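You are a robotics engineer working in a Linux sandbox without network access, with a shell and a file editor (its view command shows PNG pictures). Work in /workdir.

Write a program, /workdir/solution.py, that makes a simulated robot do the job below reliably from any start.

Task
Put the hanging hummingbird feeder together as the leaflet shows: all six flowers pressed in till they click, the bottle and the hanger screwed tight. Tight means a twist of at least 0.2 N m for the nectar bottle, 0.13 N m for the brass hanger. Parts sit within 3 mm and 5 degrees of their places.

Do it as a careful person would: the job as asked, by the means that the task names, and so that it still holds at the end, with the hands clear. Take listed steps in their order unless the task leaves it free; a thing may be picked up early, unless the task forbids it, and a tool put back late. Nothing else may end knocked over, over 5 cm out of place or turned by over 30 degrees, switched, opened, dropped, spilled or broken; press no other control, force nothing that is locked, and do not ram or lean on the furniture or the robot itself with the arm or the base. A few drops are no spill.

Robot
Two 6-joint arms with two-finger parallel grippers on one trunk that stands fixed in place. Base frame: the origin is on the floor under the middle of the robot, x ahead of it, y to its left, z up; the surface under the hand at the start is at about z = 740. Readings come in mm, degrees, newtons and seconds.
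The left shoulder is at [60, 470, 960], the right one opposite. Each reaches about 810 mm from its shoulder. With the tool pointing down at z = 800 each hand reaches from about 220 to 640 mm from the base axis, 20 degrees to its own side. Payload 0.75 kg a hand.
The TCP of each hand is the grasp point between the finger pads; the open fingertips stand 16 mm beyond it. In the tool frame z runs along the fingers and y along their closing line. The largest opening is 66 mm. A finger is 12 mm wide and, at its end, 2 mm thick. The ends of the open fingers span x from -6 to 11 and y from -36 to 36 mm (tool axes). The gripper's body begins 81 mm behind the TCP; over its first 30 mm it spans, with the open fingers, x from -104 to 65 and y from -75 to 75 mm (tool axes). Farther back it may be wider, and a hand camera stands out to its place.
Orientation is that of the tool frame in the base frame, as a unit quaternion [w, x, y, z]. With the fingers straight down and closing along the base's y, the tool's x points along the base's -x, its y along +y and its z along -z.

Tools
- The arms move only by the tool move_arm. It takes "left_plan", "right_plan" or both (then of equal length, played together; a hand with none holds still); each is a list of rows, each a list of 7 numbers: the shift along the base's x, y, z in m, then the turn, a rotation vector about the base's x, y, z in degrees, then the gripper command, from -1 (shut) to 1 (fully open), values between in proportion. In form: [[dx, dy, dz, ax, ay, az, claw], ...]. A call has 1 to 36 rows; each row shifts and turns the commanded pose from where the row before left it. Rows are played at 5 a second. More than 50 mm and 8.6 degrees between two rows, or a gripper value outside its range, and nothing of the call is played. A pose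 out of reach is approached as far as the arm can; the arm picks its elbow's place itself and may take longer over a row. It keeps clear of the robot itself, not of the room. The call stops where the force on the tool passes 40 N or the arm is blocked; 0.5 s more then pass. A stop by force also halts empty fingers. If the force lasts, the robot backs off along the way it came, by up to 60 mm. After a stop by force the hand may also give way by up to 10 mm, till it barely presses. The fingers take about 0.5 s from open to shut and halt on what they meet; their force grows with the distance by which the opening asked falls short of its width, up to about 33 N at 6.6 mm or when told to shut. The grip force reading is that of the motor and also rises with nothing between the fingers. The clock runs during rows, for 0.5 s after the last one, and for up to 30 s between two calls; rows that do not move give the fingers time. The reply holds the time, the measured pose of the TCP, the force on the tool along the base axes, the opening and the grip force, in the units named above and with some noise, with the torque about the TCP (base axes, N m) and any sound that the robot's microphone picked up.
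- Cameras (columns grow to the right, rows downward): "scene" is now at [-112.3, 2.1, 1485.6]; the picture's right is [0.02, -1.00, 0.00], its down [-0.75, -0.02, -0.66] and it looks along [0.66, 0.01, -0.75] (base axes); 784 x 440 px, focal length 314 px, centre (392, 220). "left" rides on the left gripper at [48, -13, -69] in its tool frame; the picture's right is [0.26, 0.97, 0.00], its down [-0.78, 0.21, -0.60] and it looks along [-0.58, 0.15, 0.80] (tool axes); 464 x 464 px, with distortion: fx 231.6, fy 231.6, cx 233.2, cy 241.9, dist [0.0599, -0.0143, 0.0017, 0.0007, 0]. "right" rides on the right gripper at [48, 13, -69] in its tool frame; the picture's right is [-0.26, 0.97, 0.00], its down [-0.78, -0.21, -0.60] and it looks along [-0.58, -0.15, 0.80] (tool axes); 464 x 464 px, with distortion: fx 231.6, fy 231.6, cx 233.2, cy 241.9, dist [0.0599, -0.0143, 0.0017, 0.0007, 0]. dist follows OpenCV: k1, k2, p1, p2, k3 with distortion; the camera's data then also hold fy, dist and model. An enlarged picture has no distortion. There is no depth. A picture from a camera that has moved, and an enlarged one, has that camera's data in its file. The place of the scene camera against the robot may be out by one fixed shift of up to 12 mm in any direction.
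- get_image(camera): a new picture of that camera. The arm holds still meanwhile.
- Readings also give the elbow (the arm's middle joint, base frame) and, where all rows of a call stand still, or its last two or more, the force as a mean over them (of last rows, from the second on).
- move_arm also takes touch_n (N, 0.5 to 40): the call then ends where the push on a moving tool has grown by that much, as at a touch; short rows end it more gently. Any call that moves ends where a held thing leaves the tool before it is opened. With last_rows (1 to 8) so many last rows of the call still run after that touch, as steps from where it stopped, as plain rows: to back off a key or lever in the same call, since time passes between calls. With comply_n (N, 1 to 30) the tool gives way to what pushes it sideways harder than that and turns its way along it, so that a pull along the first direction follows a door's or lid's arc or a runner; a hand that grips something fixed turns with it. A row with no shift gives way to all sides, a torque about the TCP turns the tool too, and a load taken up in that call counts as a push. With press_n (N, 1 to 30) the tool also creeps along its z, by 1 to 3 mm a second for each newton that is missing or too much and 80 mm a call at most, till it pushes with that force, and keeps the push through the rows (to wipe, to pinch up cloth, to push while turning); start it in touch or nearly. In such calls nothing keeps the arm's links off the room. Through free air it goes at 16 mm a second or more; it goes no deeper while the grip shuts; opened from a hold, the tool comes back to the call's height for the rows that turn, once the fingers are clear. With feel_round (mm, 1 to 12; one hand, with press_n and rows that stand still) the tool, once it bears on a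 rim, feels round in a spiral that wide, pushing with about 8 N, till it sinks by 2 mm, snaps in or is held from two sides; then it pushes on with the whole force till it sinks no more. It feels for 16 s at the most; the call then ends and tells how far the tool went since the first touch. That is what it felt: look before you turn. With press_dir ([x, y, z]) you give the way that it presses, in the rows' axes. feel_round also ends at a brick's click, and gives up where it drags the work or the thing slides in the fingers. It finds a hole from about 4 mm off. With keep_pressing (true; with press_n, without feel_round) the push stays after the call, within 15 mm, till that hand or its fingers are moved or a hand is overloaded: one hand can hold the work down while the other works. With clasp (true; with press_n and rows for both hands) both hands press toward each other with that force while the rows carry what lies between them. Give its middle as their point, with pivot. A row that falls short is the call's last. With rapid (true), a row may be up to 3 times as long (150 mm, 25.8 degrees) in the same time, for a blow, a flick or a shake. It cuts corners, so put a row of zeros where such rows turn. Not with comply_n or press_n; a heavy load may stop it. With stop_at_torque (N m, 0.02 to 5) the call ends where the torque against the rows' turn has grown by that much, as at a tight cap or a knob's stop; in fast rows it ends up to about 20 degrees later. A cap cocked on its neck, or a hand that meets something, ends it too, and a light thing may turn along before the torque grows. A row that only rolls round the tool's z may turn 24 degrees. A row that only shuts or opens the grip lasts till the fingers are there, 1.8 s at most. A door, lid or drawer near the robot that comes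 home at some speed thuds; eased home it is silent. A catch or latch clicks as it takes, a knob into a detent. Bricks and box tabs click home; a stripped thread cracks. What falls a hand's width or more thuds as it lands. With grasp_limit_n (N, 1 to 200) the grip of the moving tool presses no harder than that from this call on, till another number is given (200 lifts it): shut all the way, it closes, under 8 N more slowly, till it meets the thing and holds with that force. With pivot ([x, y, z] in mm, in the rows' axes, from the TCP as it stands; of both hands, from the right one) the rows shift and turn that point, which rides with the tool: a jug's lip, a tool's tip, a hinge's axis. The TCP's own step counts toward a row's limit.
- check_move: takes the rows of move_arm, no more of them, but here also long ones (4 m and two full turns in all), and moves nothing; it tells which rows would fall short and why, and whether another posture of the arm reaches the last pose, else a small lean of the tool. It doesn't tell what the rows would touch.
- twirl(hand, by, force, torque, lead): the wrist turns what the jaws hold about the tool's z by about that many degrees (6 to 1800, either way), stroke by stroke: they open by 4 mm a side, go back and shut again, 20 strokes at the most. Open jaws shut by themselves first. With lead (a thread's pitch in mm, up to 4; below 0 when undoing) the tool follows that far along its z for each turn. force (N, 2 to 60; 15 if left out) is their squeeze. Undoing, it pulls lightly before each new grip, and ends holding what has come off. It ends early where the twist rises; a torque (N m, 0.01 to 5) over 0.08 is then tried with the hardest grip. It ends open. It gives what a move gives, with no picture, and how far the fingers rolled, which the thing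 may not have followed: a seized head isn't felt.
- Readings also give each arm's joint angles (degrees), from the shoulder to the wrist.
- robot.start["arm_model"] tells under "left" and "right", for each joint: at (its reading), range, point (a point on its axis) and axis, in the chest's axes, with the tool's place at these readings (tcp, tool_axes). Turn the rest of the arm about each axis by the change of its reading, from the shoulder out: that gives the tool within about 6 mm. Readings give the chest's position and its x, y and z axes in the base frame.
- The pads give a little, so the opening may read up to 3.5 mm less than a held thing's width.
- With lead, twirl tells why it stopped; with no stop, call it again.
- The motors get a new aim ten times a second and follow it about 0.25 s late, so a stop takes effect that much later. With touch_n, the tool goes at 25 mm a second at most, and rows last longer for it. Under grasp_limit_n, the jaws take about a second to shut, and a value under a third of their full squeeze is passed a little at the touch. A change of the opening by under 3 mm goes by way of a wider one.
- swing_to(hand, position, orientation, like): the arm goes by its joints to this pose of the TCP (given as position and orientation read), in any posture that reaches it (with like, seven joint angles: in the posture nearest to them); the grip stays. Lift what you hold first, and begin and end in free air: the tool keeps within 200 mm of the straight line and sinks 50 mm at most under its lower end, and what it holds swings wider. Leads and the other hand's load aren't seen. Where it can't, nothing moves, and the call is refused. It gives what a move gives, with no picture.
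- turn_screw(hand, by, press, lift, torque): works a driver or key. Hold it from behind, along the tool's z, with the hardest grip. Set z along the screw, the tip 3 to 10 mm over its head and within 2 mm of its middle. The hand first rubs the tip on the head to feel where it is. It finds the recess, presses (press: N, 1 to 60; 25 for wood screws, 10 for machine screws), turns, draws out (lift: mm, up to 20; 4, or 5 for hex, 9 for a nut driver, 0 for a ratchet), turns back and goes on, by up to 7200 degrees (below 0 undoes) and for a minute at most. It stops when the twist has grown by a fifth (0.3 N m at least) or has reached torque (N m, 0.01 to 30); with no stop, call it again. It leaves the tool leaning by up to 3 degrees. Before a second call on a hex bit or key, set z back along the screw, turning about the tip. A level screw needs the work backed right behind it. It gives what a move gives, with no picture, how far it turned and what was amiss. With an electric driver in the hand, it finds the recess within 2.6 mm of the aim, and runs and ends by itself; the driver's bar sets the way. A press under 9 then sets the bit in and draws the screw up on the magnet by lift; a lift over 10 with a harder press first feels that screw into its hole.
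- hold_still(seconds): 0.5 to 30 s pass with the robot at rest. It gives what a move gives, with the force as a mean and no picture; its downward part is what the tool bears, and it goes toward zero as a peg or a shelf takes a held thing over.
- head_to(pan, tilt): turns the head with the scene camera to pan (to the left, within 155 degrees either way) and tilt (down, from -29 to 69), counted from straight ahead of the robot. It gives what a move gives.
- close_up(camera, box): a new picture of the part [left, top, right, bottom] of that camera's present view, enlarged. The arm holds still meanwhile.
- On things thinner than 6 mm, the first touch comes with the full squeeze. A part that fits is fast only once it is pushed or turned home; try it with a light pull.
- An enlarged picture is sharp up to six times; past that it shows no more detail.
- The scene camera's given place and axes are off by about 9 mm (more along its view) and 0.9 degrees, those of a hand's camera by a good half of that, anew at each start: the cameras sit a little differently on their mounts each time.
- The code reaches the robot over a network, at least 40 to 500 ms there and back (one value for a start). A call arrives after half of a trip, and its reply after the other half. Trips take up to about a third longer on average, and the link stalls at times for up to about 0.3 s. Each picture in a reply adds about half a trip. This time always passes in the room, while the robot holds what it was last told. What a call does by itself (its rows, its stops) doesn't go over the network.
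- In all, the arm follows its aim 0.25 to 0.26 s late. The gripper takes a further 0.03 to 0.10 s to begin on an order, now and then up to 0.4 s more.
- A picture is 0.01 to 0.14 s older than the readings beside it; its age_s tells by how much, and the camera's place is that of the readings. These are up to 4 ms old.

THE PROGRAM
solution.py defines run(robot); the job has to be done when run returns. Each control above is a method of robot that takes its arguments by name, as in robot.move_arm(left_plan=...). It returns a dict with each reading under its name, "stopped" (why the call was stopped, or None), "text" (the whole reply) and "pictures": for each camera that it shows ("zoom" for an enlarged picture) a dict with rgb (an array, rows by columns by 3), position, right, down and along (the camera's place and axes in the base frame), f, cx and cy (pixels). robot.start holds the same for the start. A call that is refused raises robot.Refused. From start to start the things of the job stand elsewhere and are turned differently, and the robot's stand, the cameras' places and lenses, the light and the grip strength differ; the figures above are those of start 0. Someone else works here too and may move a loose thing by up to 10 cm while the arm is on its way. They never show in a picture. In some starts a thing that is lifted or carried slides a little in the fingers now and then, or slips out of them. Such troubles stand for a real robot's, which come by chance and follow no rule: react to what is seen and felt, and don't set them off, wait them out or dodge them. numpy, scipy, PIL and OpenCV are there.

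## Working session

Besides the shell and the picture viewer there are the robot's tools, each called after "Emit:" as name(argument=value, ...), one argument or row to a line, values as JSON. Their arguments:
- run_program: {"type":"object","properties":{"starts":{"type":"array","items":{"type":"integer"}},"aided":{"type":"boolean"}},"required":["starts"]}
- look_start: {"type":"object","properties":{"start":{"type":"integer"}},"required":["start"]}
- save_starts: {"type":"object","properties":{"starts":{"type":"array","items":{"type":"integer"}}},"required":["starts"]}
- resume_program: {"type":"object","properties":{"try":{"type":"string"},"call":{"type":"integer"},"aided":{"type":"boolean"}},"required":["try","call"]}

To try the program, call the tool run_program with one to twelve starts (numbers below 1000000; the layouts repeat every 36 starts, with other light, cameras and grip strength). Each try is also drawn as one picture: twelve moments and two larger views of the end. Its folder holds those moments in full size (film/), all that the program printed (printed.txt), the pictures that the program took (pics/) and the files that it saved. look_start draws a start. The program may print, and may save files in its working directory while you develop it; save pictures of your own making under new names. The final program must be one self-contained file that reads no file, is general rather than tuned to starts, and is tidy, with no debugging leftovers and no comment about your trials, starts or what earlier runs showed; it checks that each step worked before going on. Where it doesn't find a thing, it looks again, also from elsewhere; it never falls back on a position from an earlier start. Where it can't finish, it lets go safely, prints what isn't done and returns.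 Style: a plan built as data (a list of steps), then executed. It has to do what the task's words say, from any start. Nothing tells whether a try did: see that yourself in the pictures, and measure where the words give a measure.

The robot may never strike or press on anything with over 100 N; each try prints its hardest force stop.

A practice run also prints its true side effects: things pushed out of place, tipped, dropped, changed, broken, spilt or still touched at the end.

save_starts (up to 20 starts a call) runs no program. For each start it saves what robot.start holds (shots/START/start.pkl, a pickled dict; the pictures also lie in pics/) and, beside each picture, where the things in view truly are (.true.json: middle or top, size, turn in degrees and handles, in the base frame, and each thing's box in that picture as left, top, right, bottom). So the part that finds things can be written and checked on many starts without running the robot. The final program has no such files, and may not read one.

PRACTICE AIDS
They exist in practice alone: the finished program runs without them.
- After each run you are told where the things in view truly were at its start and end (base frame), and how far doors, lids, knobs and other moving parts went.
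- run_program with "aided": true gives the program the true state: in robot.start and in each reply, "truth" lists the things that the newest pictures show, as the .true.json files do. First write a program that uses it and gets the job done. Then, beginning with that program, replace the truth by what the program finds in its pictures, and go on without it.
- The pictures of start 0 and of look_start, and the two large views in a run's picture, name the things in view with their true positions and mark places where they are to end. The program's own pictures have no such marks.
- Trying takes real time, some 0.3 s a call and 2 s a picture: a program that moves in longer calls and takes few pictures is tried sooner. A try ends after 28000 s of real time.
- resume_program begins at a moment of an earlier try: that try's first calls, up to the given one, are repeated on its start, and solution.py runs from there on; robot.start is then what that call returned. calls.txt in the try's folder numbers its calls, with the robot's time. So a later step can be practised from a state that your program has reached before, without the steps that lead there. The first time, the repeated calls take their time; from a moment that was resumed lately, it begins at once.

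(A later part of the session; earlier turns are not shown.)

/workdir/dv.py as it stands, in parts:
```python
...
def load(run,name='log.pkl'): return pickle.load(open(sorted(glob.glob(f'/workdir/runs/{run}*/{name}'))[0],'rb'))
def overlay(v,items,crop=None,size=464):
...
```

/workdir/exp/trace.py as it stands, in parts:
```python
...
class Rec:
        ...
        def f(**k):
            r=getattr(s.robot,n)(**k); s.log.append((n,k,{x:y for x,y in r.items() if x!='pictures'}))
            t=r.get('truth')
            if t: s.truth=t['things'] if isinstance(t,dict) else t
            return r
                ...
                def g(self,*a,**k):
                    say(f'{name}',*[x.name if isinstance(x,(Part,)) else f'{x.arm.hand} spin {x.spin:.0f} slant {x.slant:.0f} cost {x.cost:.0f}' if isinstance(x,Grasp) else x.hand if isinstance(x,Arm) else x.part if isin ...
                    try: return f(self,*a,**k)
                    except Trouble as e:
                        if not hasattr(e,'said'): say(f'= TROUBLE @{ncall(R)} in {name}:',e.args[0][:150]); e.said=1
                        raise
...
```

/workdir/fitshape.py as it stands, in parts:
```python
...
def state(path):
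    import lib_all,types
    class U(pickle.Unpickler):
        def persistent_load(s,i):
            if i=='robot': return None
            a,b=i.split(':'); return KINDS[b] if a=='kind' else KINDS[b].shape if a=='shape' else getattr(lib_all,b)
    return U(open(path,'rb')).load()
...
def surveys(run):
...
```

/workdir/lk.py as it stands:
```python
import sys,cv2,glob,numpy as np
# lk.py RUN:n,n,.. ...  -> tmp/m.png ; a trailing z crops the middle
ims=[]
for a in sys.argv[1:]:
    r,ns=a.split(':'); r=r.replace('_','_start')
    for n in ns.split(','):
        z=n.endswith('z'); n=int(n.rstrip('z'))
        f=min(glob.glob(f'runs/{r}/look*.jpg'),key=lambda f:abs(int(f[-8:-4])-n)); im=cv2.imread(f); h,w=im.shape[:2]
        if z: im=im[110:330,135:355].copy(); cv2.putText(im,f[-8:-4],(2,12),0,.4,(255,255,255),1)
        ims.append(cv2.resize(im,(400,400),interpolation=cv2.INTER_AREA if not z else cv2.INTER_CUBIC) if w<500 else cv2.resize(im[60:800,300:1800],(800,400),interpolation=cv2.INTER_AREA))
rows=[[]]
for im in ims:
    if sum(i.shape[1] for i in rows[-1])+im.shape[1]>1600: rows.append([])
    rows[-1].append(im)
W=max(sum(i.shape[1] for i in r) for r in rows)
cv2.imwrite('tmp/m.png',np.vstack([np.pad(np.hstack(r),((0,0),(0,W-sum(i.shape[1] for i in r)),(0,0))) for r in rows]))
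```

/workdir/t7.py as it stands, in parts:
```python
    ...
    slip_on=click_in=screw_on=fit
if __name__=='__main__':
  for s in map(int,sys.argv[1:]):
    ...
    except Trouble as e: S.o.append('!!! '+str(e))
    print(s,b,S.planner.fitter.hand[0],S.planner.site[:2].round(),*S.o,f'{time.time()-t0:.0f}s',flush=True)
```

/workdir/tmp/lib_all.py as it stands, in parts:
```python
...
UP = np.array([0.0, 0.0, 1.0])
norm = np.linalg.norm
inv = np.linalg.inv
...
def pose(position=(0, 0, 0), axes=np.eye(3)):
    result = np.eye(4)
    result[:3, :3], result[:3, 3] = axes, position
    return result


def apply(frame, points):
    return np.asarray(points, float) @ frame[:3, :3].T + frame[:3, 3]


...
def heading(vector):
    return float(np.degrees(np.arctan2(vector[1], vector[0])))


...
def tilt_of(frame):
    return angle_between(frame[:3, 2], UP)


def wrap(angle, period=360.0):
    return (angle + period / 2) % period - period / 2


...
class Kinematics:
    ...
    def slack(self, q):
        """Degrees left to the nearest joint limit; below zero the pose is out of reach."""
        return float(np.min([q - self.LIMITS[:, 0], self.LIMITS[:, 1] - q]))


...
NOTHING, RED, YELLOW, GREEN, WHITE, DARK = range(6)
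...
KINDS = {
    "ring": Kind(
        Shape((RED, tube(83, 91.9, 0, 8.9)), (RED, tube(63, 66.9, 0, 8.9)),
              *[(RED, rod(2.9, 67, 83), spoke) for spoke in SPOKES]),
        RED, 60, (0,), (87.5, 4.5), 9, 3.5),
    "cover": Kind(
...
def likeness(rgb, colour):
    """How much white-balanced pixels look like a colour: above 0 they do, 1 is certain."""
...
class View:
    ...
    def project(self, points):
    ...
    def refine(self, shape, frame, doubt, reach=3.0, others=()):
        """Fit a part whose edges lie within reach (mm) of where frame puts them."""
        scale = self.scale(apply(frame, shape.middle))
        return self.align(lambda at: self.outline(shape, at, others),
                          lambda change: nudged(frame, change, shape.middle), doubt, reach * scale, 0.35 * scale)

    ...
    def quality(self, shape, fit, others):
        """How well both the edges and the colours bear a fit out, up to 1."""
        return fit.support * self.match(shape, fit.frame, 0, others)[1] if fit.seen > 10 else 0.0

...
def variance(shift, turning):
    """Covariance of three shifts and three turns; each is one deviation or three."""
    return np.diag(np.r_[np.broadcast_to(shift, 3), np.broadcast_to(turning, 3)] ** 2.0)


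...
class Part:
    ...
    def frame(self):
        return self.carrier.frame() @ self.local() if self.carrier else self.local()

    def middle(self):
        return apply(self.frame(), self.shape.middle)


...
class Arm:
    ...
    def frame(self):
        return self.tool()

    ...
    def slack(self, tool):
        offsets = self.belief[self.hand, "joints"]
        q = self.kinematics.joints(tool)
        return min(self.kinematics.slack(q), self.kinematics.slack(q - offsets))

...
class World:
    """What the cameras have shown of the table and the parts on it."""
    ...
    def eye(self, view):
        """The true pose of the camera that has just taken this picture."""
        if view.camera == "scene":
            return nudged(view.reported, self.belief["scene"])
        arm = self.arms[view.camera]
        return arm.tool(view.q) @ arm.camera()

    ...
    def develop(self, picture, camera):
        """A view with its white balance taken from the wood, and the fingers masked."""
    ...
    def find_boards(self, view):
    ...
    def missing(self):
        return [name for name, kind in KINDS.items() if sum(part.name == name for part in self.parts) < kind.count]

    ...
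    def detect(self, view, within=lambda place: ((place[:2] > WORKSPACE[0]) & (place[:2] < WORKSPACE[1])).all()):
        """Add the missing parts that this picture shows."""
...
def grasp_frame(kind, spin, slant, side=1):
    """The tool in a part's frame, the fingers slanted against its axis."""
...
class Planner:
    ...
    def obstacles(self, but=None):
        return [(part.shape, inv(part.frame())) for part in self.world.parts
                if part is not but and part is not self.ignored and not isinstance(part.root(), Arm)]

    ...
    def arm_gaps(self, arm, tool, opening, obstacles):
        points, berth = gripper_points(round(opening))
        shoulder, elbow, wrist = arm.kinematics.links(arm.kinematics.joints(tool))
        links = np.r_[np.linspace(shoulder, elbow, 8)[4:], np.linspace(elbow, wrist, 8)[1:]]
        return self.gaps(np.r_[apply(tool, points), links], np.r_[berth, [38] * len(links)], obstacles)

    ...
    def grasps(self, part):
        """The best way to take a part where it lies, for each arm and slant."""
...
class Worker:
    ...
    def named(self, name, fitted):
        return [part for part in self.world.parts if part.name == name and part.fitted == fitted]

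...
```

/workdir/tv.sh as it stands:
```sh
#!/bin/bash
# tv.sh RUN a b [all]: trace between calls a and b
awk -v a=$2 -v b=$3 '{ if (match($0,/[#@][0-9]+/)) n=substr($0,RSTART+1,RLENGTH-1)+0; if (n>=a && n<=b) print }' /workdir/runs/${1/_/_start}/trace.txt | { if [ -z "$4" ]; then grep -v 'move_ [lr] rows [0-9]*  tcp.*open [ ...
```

View /workdir/tmp/m.png

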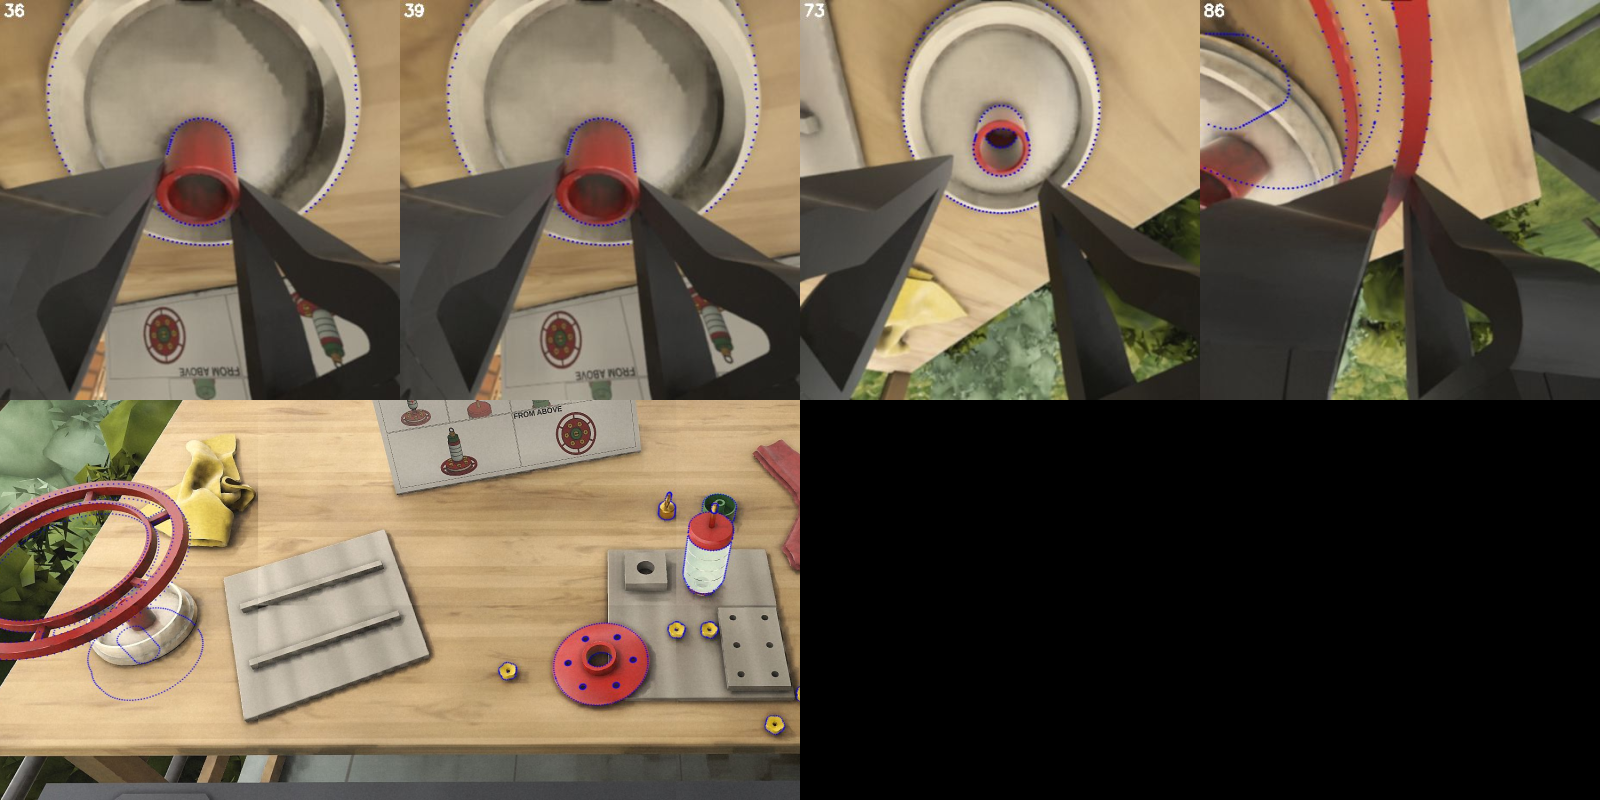

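```bash
cd /workdir && ./tv.sh 026_0 63 73 all | grep '^#'; echo; ./tv.sh 026_12 30 43 all | grep -v '^bas\|^look'; echo; ./tv.sh 026_8 330 398 | cut -c1-150 | head -60
```

```text
#63 l rows 3 tcp [540.5,175.3,790.6] F [-4,2,0] T 0.02 open 45.0 
#64 l rows 2 tcp [540.4,175.1,790.5] F [1,-2,6] T -0.14 open 32.2 
#65 l rows 5 tcp [537.8,177.1,815.3] F [-1,0,-6] T 0.01 open 32.2 
#67 l rows 26 tcp [410.9,630.3,843.7] F [1,1,-4] T -0.01 open 32.0 
#69 l rows 5 tcp [408,636.6,801.2] F [1,1,-4] T 0.01 open 32.0 
#70 l rows 5 tcp [408.6,637.1,793.2] F [0,1,1] T -0.07 open 32.0 
#71 l rows 2 tcp [408.6,637.2,793.1] F [-0,0,0] T -0.00 open 43.0 
#72 l rows 5 tcp [411.7,637.2,833] F [-1,0,-3] T -0.01 open 43.0 

#30 l rows 2 tcp [391.5,336.7,816.6] F [-0,-0,2] T -0.00 open 45.0 
#31 l rows 3 tcp [395.7,338.7,803.9] F [1,-1,1] T 0.01 open 45.0 
#32 l rows 3 tcp [393.6,337.7,803.4] F [1,-0,1] T -0.07 open 45.0 
#33 l rows 4 tcp [394.6,337.3,786.6] F [-3,2,2] T 0.02 open 45.0 
#34 l rows 2 tcp [395.1,337.7,786.6] F [-6,2,1] T -0.05 open 32.2 
#35 l rows 5 tcp [393.8,337.9,822.7] F [-0,0,-8] T 0.00 open 32.2 
bot [-6.1,-1.7,-0.4] tilt 90.6/90 | bas [-5,1.2,-0] tilt 0.2/1
set_down basin @36
#37 l rows 4 tcp [353.1,336.2,824.1] F [4,-2,-6] T -0.01 open 32.2 
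#39 l rows 4 tcp [350.3,337.9,795.2] F [1,-0,-4] T 0.04 open 32.2 
#40 l rows 5 tcp [351.1,338.3,786.3] F [1,0,7] T -0.03 open 32.2 
release basin @40
#41 l rows 2 tcp [351.9,339.1,786] F [1,-1,1] T -0.02 open 43.2 
#42 l rows 5 tcp [353.6,337.8,825.7] F [-2,-1,-3] T -0.02 open 43.2 
= basin ok 0-43 r0z764t0
CHECKPOINT 43 ring
slip_on ring @43
pick ring left spin 336 slant 0 cost 3 @43

look#330 l RIN BOT FLO FLO FLO
rin [-0.1,-0.7,0.4] tilt 0.0/0 | flo [0.8,-1.9,-0.3] tilt 1.1/0 | flo [-0.2,-2.9,-0.5] tilt 0.1/0
= flower ok 288-330 r44z776t0 r45z776t0 r43z776t0 r45z776t0 r44z776t0 r43z776t0
CHECKPOINT 330 bottle
screw_on bottle @330
pick bottle right spin 36 slant 24 cost 15 @330
look#333 r BOT
bot [-2.3,-4.1,-0.7] tilt 0.8/0
look#335 r BOT
bot [-2.3,-4.1,-0.8] tilt 0.8/0
look#341 r BOT*
bot [-2.6,-3.6,-1.1] tilt 0.8/1
set_down bottle @341
look#343 r RIN BOT*
bot [-2.5,-0.8,-2.1] tilt 1.2/1
release bottle @345
look#348 r RIN BOT COV FLO FLO FLO FLO FLO
bot [-2.7,-1.3,-0.3] tilt 0.3/0
pick bottle left spin 288 slant 0 cost 9 @348
look#351 l RIN BOT COV MOA HAN FLO
bot [-1.7,-0.7,-0.5] tilt 0.3/0
look#353 l RIN BOT COV MOA HAN
bot [-1.7,-0.8,-0.6] tilt 0.3/0
look#359 l RIN bot* COV HAN
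bot [-0.2,-1.9,43.8] tilt 0.3/0
lower_in bottle @359
hover bottle @359
look#362 l RIN bot* flo FLO flo
bot [-7.8,23.3,39] tilt 3.6/20
look#367 l RIN bot* flo flo flo
rin [-1,-3.4,0.4] tilt 0.0/0 | bot [-10.7,27.9,24.6] tilt 0.5/30
look#372 l rin bot* flo flo flo
rin [-1,-3.4,0.4] tilt 0.0/0 | bot [-14.7,38.5,16.4] tilt 0.1/44
= TROUBLE @372 in hover: the bottle has shifted in the fingers
recover @372
let_go @372
survey @376
look#385 s RIN bas COV MOA HAN flo FLO flo FLO FLO FLO
rin [0.2,-2.6,0.4] tilt 0.0/0 | bas [1,0.4,0] tilt 0.0/0 | cov [0.2,-0.7,0.1] tilt 0.1/0 | moa [-2.4,-3,-0.4] tilt 1.7/0
screw_on bottle @385
survey @385
look#393 s RIN bas COV MOA HAN FLO flo FLO FLO FLO FLO
rin [0.4,-2.8,0.4] tilt 0.0/0 | bas [1,0,0] tilt 0.0/0 | cov [0.1,-1.4,0.1] tilt 0.1/0 | moa [-2.5,-3,-0.4] tilt 1.7/0
look#395 l RIN COV MOA HAN FLO FLO FLO FLO FLO FLO
= TROUBLE @395 in screw_on: the bottle is out of reach
recover @395
let_go @395
```

```bash
cd /workdir && ./tv.sh 026_8 354 376 all | grep '^#' | cut -c1-150;  ./tv.sh 026_8 60 66 all | cut -c1-150; python3 lk.py 026_8:353,359,362,372,385
```

```text
#354 l rows 2 tcp [313,-45.9,885.7] F [3,-7,1] T 0.03 open 66.0 
#355 l rows 3 tcp [312.9,-45.9,870.4] F [-3,7,0] T 0.03 open 66.0 
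#356 l rows 4 tcp [313.4,-47.3,856] F [2,-3,2] T -0.01 open 66.0 
#357 l rows 2 tcp [313.4,-47.3,855.8] F [2,-1,5] T 0.00 open 56.8 
#358 l rows 5 tcp [314.6,-49.3,900.3] F [3,-4,1] T 0.00 open 6.9 
#360 l rows 36 tcp [431.5,114.5,933.9] F [2,-2,-1] T 0.01 open 6.9 
#361 l rows 1 tcp [431.6,114.6,934.2] F [2,-2,-2] T -0.02 open 6.9 
#363 l rows 4 tcp [432.2,114.7,928.6] F [3,-2,6] T -0.03 open 6.9 
#364 l rows 3 tcp [433.5,115.1,928.4] F [-5,4,20] T -0.00 open 6.9 
#365 l rows 3 tcp [434.8,114.3,923.8] F [-7,10,23] T -0.04 open 7.3 
#366 l rows 3 tcp [435.6,117.5,914.6] F [-1,4,22] T 0.01 open 6.9 
#368 l rows 3 tcp [428.2,115.1,886] F [-0,2,3] T 0.06 open 6.6 
#369 l rows 4 tcp [432.1,115.2,904] F [0,-0,-2] T -0.02 open 6.6 
#370 l rows 3 tcp [432.8,116.4,908.7] F [-1,1,-3] T -0.00 open 6.6 
#371 l rows 3 tcp [433.2,115.9,909.9] F [0,1,-2] T 0.01 open 6.6 
#373 l rows 2 tcp [434.1,115,912] F [2,-0,-1] T 0.01 open 18.8 
#374 l rows 6 tcp [434.8,114.4,954.3] F [-1,0,-2] T 0.02 open 18.8 
#375 l rows 2 tcp [435.2,113.6,959.6] F [0,1,-2] T -0.03 open 66.0 
#376 r rows 2 tcp [266.7,-536.3,1099.8] F [1,0,1] T -0.03 open 66.0 
#60 r rows 3 tcp [406.3,-170.1,778.9] F [-2,-0,1] T 0.02 open 58.1 
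#61 r rows 3 tcp [409.8,-168.9,778.3] F [2,-0,1] T -0.01 open 58.1 
#62 r rows 3 tcp [405.1,-162.8,774.3] F [1,0,1] T 0.01 open 58.1 
#63 r rows 2 tcp [404.9,-162.9,774] F [0,-0,4] T 0.03 open 45.2 
#64 r rows 5 tcp [405.8,-162.8,812.6] F [-2,-2,-0] T -0.05 open 0.0 stopped in row 5: the held thing left the tool
= TROUBLE @64 in slip_on: the right arm was stopped in row 5 (right hand): the held thing left the tool; the commanded pose is now the measured one
recover @64
let_go @64
#65 l rows 2 tcp [271.4,537.2,1104.5] F [-0,0,-1] T 0.03 open 65.7 
#66 r rows 2 tcp [405.9,-162.2,813.1] F [-1,-0,0] T -0.03 open 11.9 
```

View /workdir/tmp/m.png

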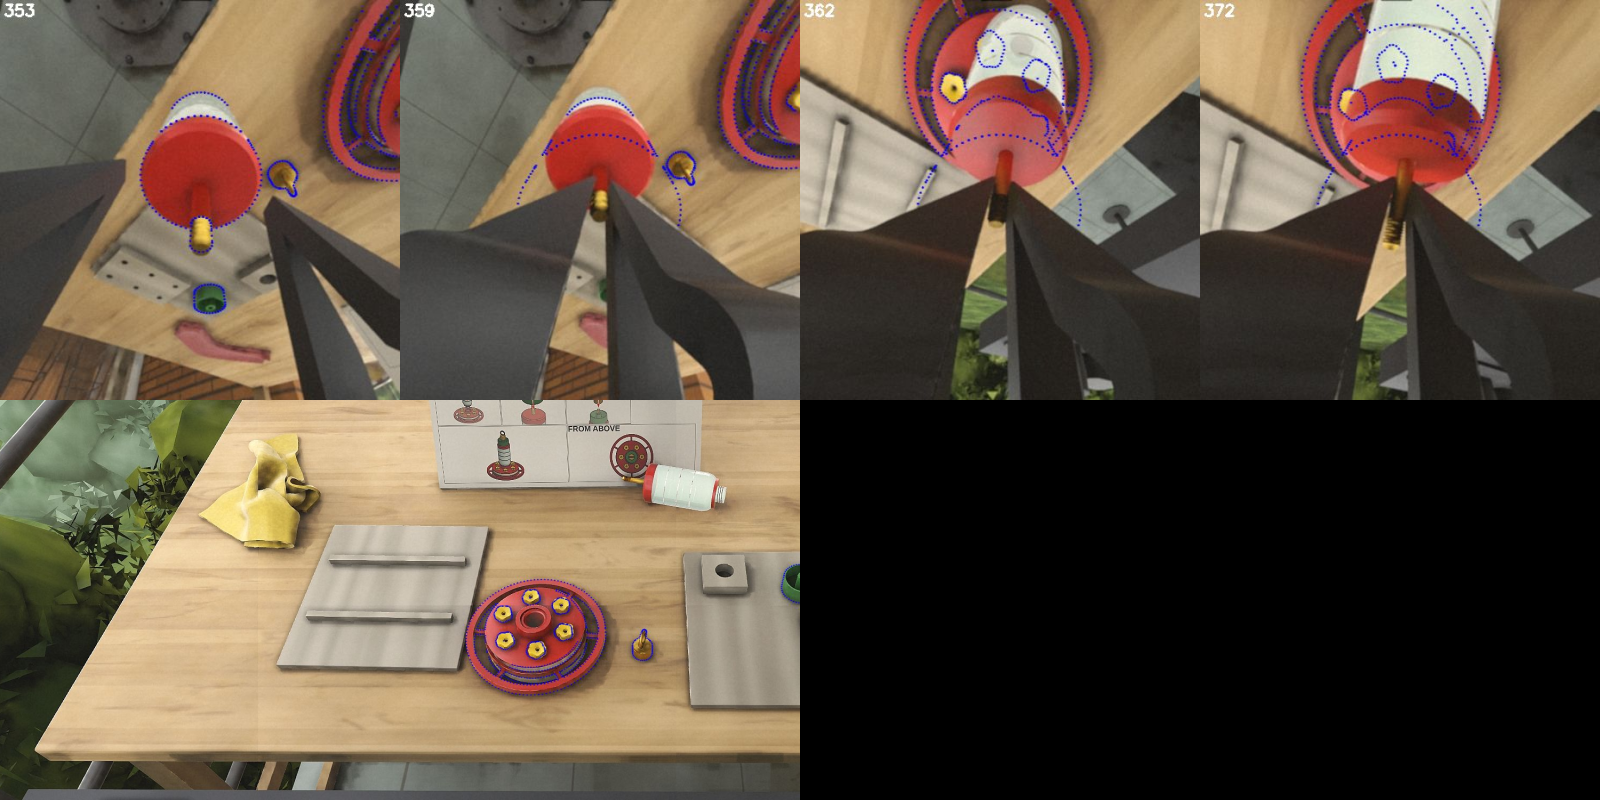

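```bash
cd /workdir && cat > t19.py <<'EOF'
from fitshape import *
w,k=state(sys.argv[1]); W=w.world; P=w.planner; name=sys.argv[2]
p=w.named(name,False)[0]; print(p.middle(),tilt_of(p.frame()),p.frame()[:3,2],[(b.top[:3,3].round().tolist(),b.half) for b in W.slabs])
G=P.grasps(p); print([(g.arm.hand[0],round(g.slant),round(g.cost)) for g in G])
up=p.frame()[2,:3]; tilt=tilt_of(p.frame())
for a in w.arms:
  for spin,slope in [(heading(-up), tilt), (heading(up), -tilt)]:
    o=[]
    for lean in P.TILTS[:13]:
        t=p.frame()@grasp_frame(p.kind,spin,wrap(slope+lean)); g=P.arm_gaps(a,t,p.kind.width+7,P.obstacles()); o.append(f'{wrap(slope+lean):.0f}:{a.slack(t):.0f}/{g.min():.0f}#{g.argmin()}')
    print(a.hand,*o)
EOF
python3 t19.py runs/026_start3/state410.pkl hanger; python3 lk.py 026_3:421
```

```text
[674.11 799.18 753.33] 108.86601215697186 [ 0.54  0.77 -0.32] [([341.0, 542.0, 749.0], (130, 120)), ([392.0, 549.0, 759.0], (7, 100)), ([289.0, 535.0, 759.0], (7, 100)), ([353.0, 2.0, 749.0], (130, 120)), ([293.0, -72.0, 761.0], (64, 41)), ([431.0, 62.0, 765.0], (31, 31)), ([766.0, 317.0, 749.0], (130, 120)), ([771.0, 265.0, 759.0], (7, 100)), ([761.0, 369.0, 759.0], (7, 100))]
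[('l', 153, 28), ('l', 158, 29), ('l', 163, 31), ('l', -153, 31), ('l', 148, 35), ('l', -148, 36), ('l', 169, 55), ('l', -158, 69), ('l', 143, 76), ('l', -143, 78)]
left 109:-8/4#12 121:-9/4#12 97:-9/4#12 133:-10/4#12 85:-10/4#12 143:3/4#12 75:-11/4#12 148:6/4#12 70:-12/4#12 153:7/4#12 65:-13/4#12 158:8/4#12 60:-13/-8#0
left -109:-8/4#12 -97:-9/4#12 -121:-9/4#12 -85:-10/4#12 -133:-10/4#12 -75:-11/4#12 -143:3/4#12 -70:-12/4#12 -148:6/4#12 -65:-13/4#12 -153:7/4#12 -60:-13/4#12 -158:8/-7#0
right 109:-10/4#12 121:-10/4#12 97:-10/4#12 133:-11/4#12 85:-10/4#12 143:-11/4#12 75:-11/4#12 148:-12/4#12 70:-12/4#12 153:-12/4#12 65:-12/4#12 158:-13/4#12 60:-12/-8#0
right -109:-10/4#12 -97:-10/4#12 -121:-10/4#12 -85:-10/4#12 -133:-11/4#12 -75:-11/4#12 -143:-11/4#12 -70:-12/4#12 -148:-12/4#12 -65:-12/4#12 -153:-12/4#12 -60:-12/4#12 -158:-13/-7#0
```

View /workdir/tmp/m.png

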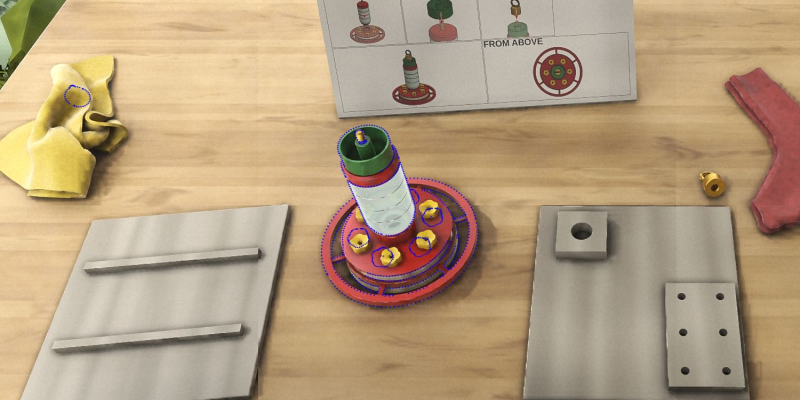

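```bash
cd /workdir && ls runs/026_start3/pics | head -24 | tr '\n' ' '; cat runs/026_start3/pics/$(ls runs/026_start3/pics | grep zoom.json | head -1) | head -c 500; sed -n '60,100p' fitshape.py; head -12 runs/026_start3/calls.txt | cut -c1-120
```

```text
000_left.json 000_left.png 000_right.json 000_right.png 000_scene.json 000_scene.png 005_scene.json 005_scene.png 006_zoom.json 006_zoom.png 007_zoom.json 007_zoom.png 008_zoom.json 008_zoom.png 009_zoom.json 009_zoom.png 010_zoom.json 010_zoom.png 011_zoom.json 011_zoom.png 014_left.json 014_left.png 016_left.json 016_left.png {"position": [-116.6, 0.1, 1479.9], "right": [0.0007, -1.0, 0.0], "down": [-0.7879, -0.0006, -0.6158], "along": [0.6158, 0.0004, -0.7879], "f": 1434.5, "cx": 1508.0, "cy": 480.0, "age_s": 0.023}        def persistent_load(s,i):
            if i=='robot': return None
            a,b=i.split(':'); return KINDS[b] if a=='kind' else KINDS[b].shape if a=='shape' else getattr(lib_all,b)
    f=gzip.open(path); W=U(f).load(); v=U(f).load(); v.rgb=v.rgb.astype(np.float32)*np.float32(W.gains[v.camera]); return W,v
def surveys(run):
    import json; from PIL import Image
    fs=sorted(glob.glob(f'/workdir/runs/{run}/pics/*_zoom.json')); groups=[]
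    for f in fs:
        n=int(os.path.basename(f).split('_')[0])
        if not groups or n!=groups[-1][-1][0]+1: groups.append([])
        groups[-1].append((n,f))
    for g in groups:
        P=[dict(json.load(open(f)),rgb=np.array(Image.open(f[:-4]+'png').convert('RGB'))) for n,f in g]
        rows=len({round(p['cy']) for p in P})
        yield dict(P[0],rgb=np.hstack([np.vstack([p['rgb'] for p in P[i:i+rows]]) for i in range(0,len(P),rows)]))
1 3.5 s move_arm
2 9.0 s move_arm
3 10.5 s head_to
4 10.7 s get_image
5 11.0 s close_up
6 11.4 s close_up
7 11.7 s close_up
8 12.0 s close_up
9 12.3 s close_up
10 12.6 s close_up
11 36.9 s move_arm
12 37.1 s get_image
```

```bash
cd /workdir && cat > t20.py <<'EOF'
# first-survey detection of runs against the truth; -v lists the rejected and accepted yellow candidates
from fitshape import *
import json,time
def world(run):
    s=run.split('start')[1]; r=pickle.load(open(f'shots/{int(s)%36}/start.pkl','rb')); T={}
    for c in('scene','left','right'):
        for t in json.load(open(f'shots/{int(s)%36}/pics/000_{c}.true.json'))['things']: T[t['name'],tuple(t['centre'])]=t
    class R: start=r
    W=World(R); v=W.develop(next(surveys(run)),'scene'); return W,v,list(T.values())
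if __name__=='__main__':
  for run in [a.replace('_','_start') for a in sys.argv[1:] if a[0]!='-']:
    W,v,T=world(run); t0=time.time(); W.find_boards(v); Q={}; cand=W.candidates; C=[]
    def candidates(*a,**k):
        for c in cand(*a,**k): Q[id(c[3])]=c[0]; C.append(c); yield c
    W.candidates=candidates; ad=W.adopt; got=[]
    def adopt(view,name,rest,fit):
        r=ad(view,name,rest,fit)
        if r: got.append((W.parts[-1],Q[id(fit)]))
        return r
    W.adopt=adopt; W.detect(v); o=[]
    def err(name,c,tilt):
        t=min((t for t in T if name in t['name']),key=lambda t:norm(c-t['centre']),default=None)
        return '?' if t is None else ('' if norm(c-t['centre'])<28 else f'!POS{c[:2].round()}')+('' if abs(tilt-t['tilt'])<16 else f'!TILT{tilt:.0f}/{t["tilt"]}')
    print(run,len(W.boards),'boards',W.missing(),*[f'{p.name[:3]}{100*q:.0f}{err(p.name,p.middle(),tilt_of(p.frame()))}' for p,q in got],f'{time.time()-t0:.0f}s',flush=True)
    if '-v' in sys.argv:
        print(sorted({(round(q,2),n,round(tilt_of(f)),*(f[:2,3]//10*10).tolist(),round(fit.support,2)) for q,n,f,fit in C if n=='hanger' and q>.2},reverse=True)[:14])
        t=[t for t in T if 'hanger' in t['name']][0]; it=(KINDS['hanger'].shape,inv(W.eye(v))@pose(t['centre']))
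        u=v.project(it[1][:3,3]).astype(int); crop=v.rgb[u[1]-50:u[1]+50,u[0]-50:u[0]+50]; m=np.clip(128+100*likeness(crop,YELLOW),0,255)
        cv2.imwrite('tmp/m.png',cv2.resize(np.hstack([np.clip(crop[...,::-1],0,255),np.dstack([m]*3)]),None,fx=4,fy=4,interpolation=cv2.INTER_CUBIC))
EOF
python3 t20.py 026_3 -v
```

```text
026_start3 4 boards [] cov90 bot71 rin60 bas36 moa60 flo92 flo92 flo91 flo91 flo88 flo85 han42!POS[667. 768.] 24s
[(0.42, 'hanger', 111, 650.0, 750.0, 0.58), (0.38, 'hanger', 111, 650.0, 750.0, 0.54), (0.36, 'hanger', 111, 650.0, 750.0, 0.5), (0.33, 'hanger', 111, 530.0, 700.0, 0.46), (0.33, 'hanger', 111, 530.0, 690.0, 0.47), (0.28, 'hanger', 0, 660.0, 760.0, 0.39), (0.27, 'hanger', 111, 540.0, 690.0, 0.38), (0.26, 'hanger', 111, 660.0, 750.0, 0.38), (0.23, 'hanger', 0, 660.0, 760.0, 0.31)][ WARN:0@24.563] global loadsave.cpp:1063 imwrite_ Unsupported depth image for selected encoder is fallbacked to CV_8U.
```

View /workdir/tmp/m.png

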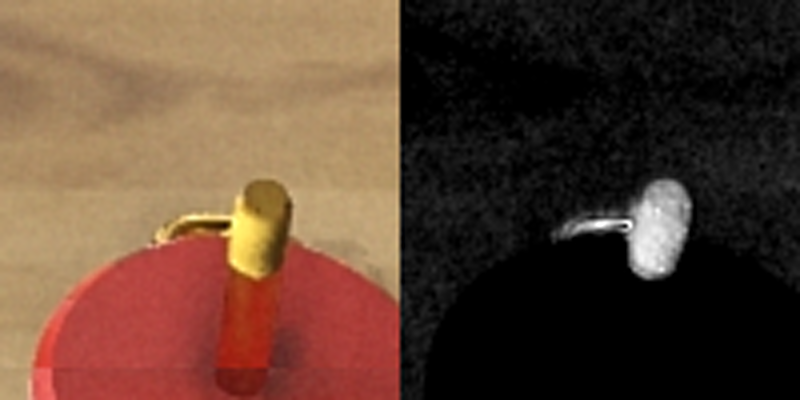

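```bash
cd /workdir && cat > t21.py <<'EOF'
from t20 import *
ims=[]
for run in ('026_start3','026_start8','026_start12'):
    W,v,T=world(run); W.find_boards(v); t=[t for t in T if 'basin' in t['name']][0]
    c=v.project(apply(inv(W.eye(v)),np.array(t['centre'],float)+UP*10))
    q=max(W.candidates(v,'basin',0,c,40),key=lambda c:c[0]); it=(KINDS['basin'].shape,q[3].frame); print(run,W.gains,q[0],q[3].support)
    a=overlay(v,[it],it,300); k=v.rgb; v.rgb=np.dstack([np.clip(128+100*likeness(k,WHITE),0,255)]*3); b=overlay(v,[],it,300)
    y=np.clip(128+100*likeness(k,YELLOW),0,255).astype(np.uint8)[150:650,200:700]
    ims.append(np.hstack([a,b,cv2.resize(np.clip(k[150:650,200:700,::-1],0,255).astype(np.uint8),(300,300)),cv2.resize(np.dstack([y]*3),(300,300))]))
cv2.imwrite('tmp/m.png',np.vstack(ims))
EOF
python3 t21.py
```

```text
026_start3 {'scene': array([1.42, 1.39, 1.33])} 0.3645479043758677 0.5208333333333334
026_start8 {'scene': array([1.16, 1.1 , 1.04])} 0.598157980372854 0.7897727272727273
026_start12 {'scene': array([1.03, 1.1 , 1.03])} 0.35544433060632274 0.6305732484076433
```

View /workdir/tmp/m.png

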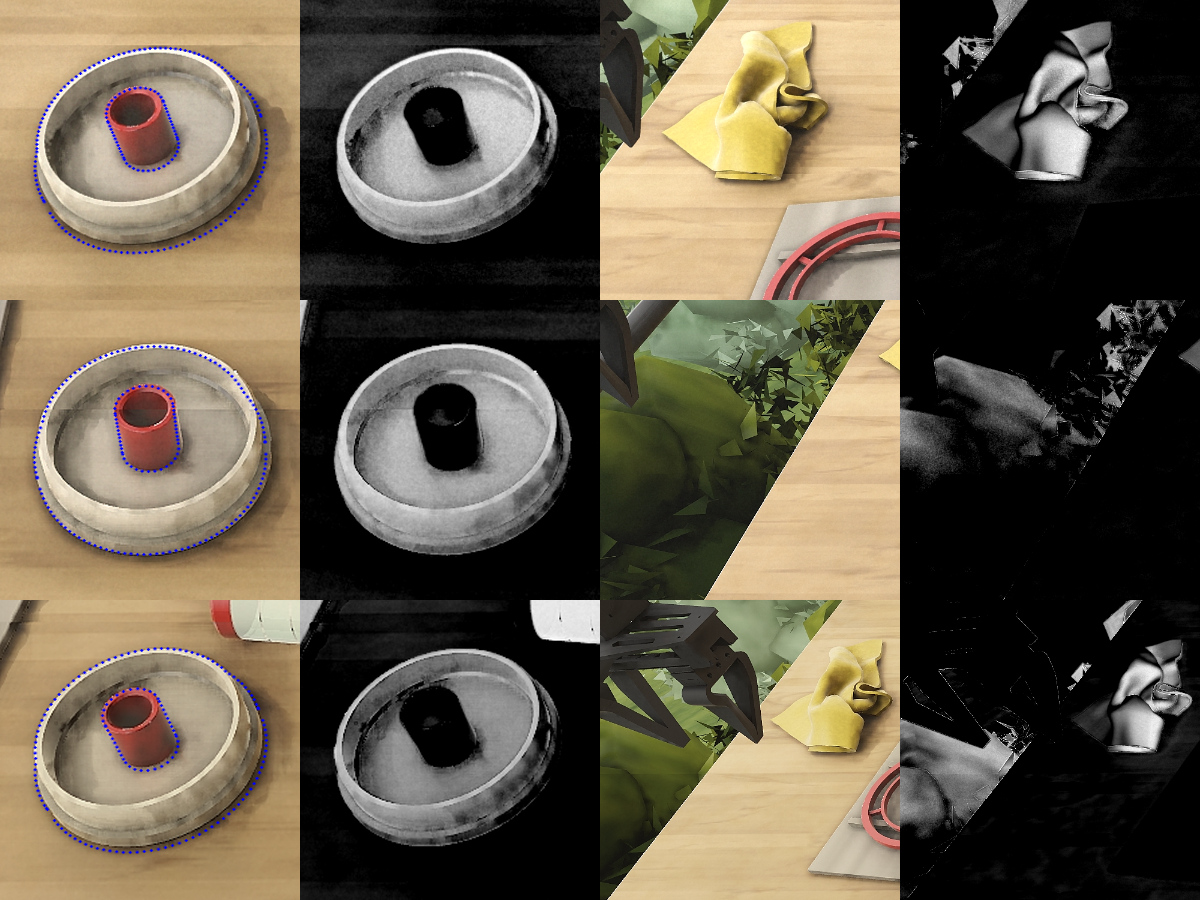

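```bash
cd /workdir && python3 - <<'EOF'
import json,glob,collections
S=collections.defaultdict(set)
for f in glob.glob('shots/*/pics/*.true.json'):
    for t in json.load(open(f))['things']:
        if t.get('tilt',9)==0: S[t['name']].add(tuple(t['size']))
for k,v in S.items(): print(k,sorted(v)[:6])
EOF
cat > t21.py <<'EOF'
from t20 import *
for run in ('026_start3','026_start12','026_start8'):
    W,v,T=world(run); W.find_boards(v); w,_=state(sorted(glob.glob(f'runs/{run}/state*.pkl'),key=lambda f:int(f.split('state')[1][:-4]))[4]); print(run,w.world.belief['scene'])
    t=[t for t in T if 'basin' in t['name']][0]
    c=v.project(apply(inv(W.eye(v)),np.array(t['centre'],float)+UP*10))
    q=max(W.candidates(v,'basin',0,c,40),key=lambda c:c[0]); sh=KINDS['basin'].shape
    for z in (1,4,10,20):
        f=v.refine(sh,q[3].frame,variance((6,6,z),1),6); print(z,round(f.support,2),(W.eye(v)@f.frame)[:3,3],round(v.quality(sh,f,[]),2))
EOF
python3 t21.py
```

```text
feeder basin [(134.0, 134.0, 48.0)]
perch ring [(184.0, 184.0, 9.0)]
feeder cover [(126.0, 126.0, 18.0)]
ant moat [(52.0, 52.0, 26.0)]
feeder flower [(23.0, 22.0, 18.0)]
nectar bottle [(58.0, 58.0, 162.0)]
right feeder parts board [(240.0, 260.0, 25.0)]
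left feeder parts board [(240.0, 260.0, 19.0)]
feeder leaflet [(420.0, 193.0, 265.0)]
brass hanger [(26.0, 26.0, 41.0)]
026_start3 [ -0.8   -4.16 -15.73   0.48  -0.83  -0.3 ]
1 0.53 [407.25 274.07 739.56] 0.37
4 0.55 [409.2  275.24 737.16] 0.39
10 0.6 [413.32 277.63 732.08] 0.42
20 0.65 [415.62 278.95 729.25] 0.46
026_start12 [13.6   0.08 -2.89  0.1  -1.25  0.68]
1 0.66 [386.8  326.76 739.37] 0.37
4 0.75 [391.29 329.51 733.89] 0.42
10 0.81 [395.53 332.35 728.47] 0.46
20 0.81 [395.92 332.62 727.93] 0.47
026_start8 [20.49  3.49 12.59 -0.95 -0.66  0.43]
1 0.84 [455.75 122.98 741.28] 0.63
4 0.86 [451.11 121.37 747.44] 0.65
10 0.93 [447.94 120.5  751.39] 0.71
20 0.92 [447.14 120.22 752.4 ] 0.7
```

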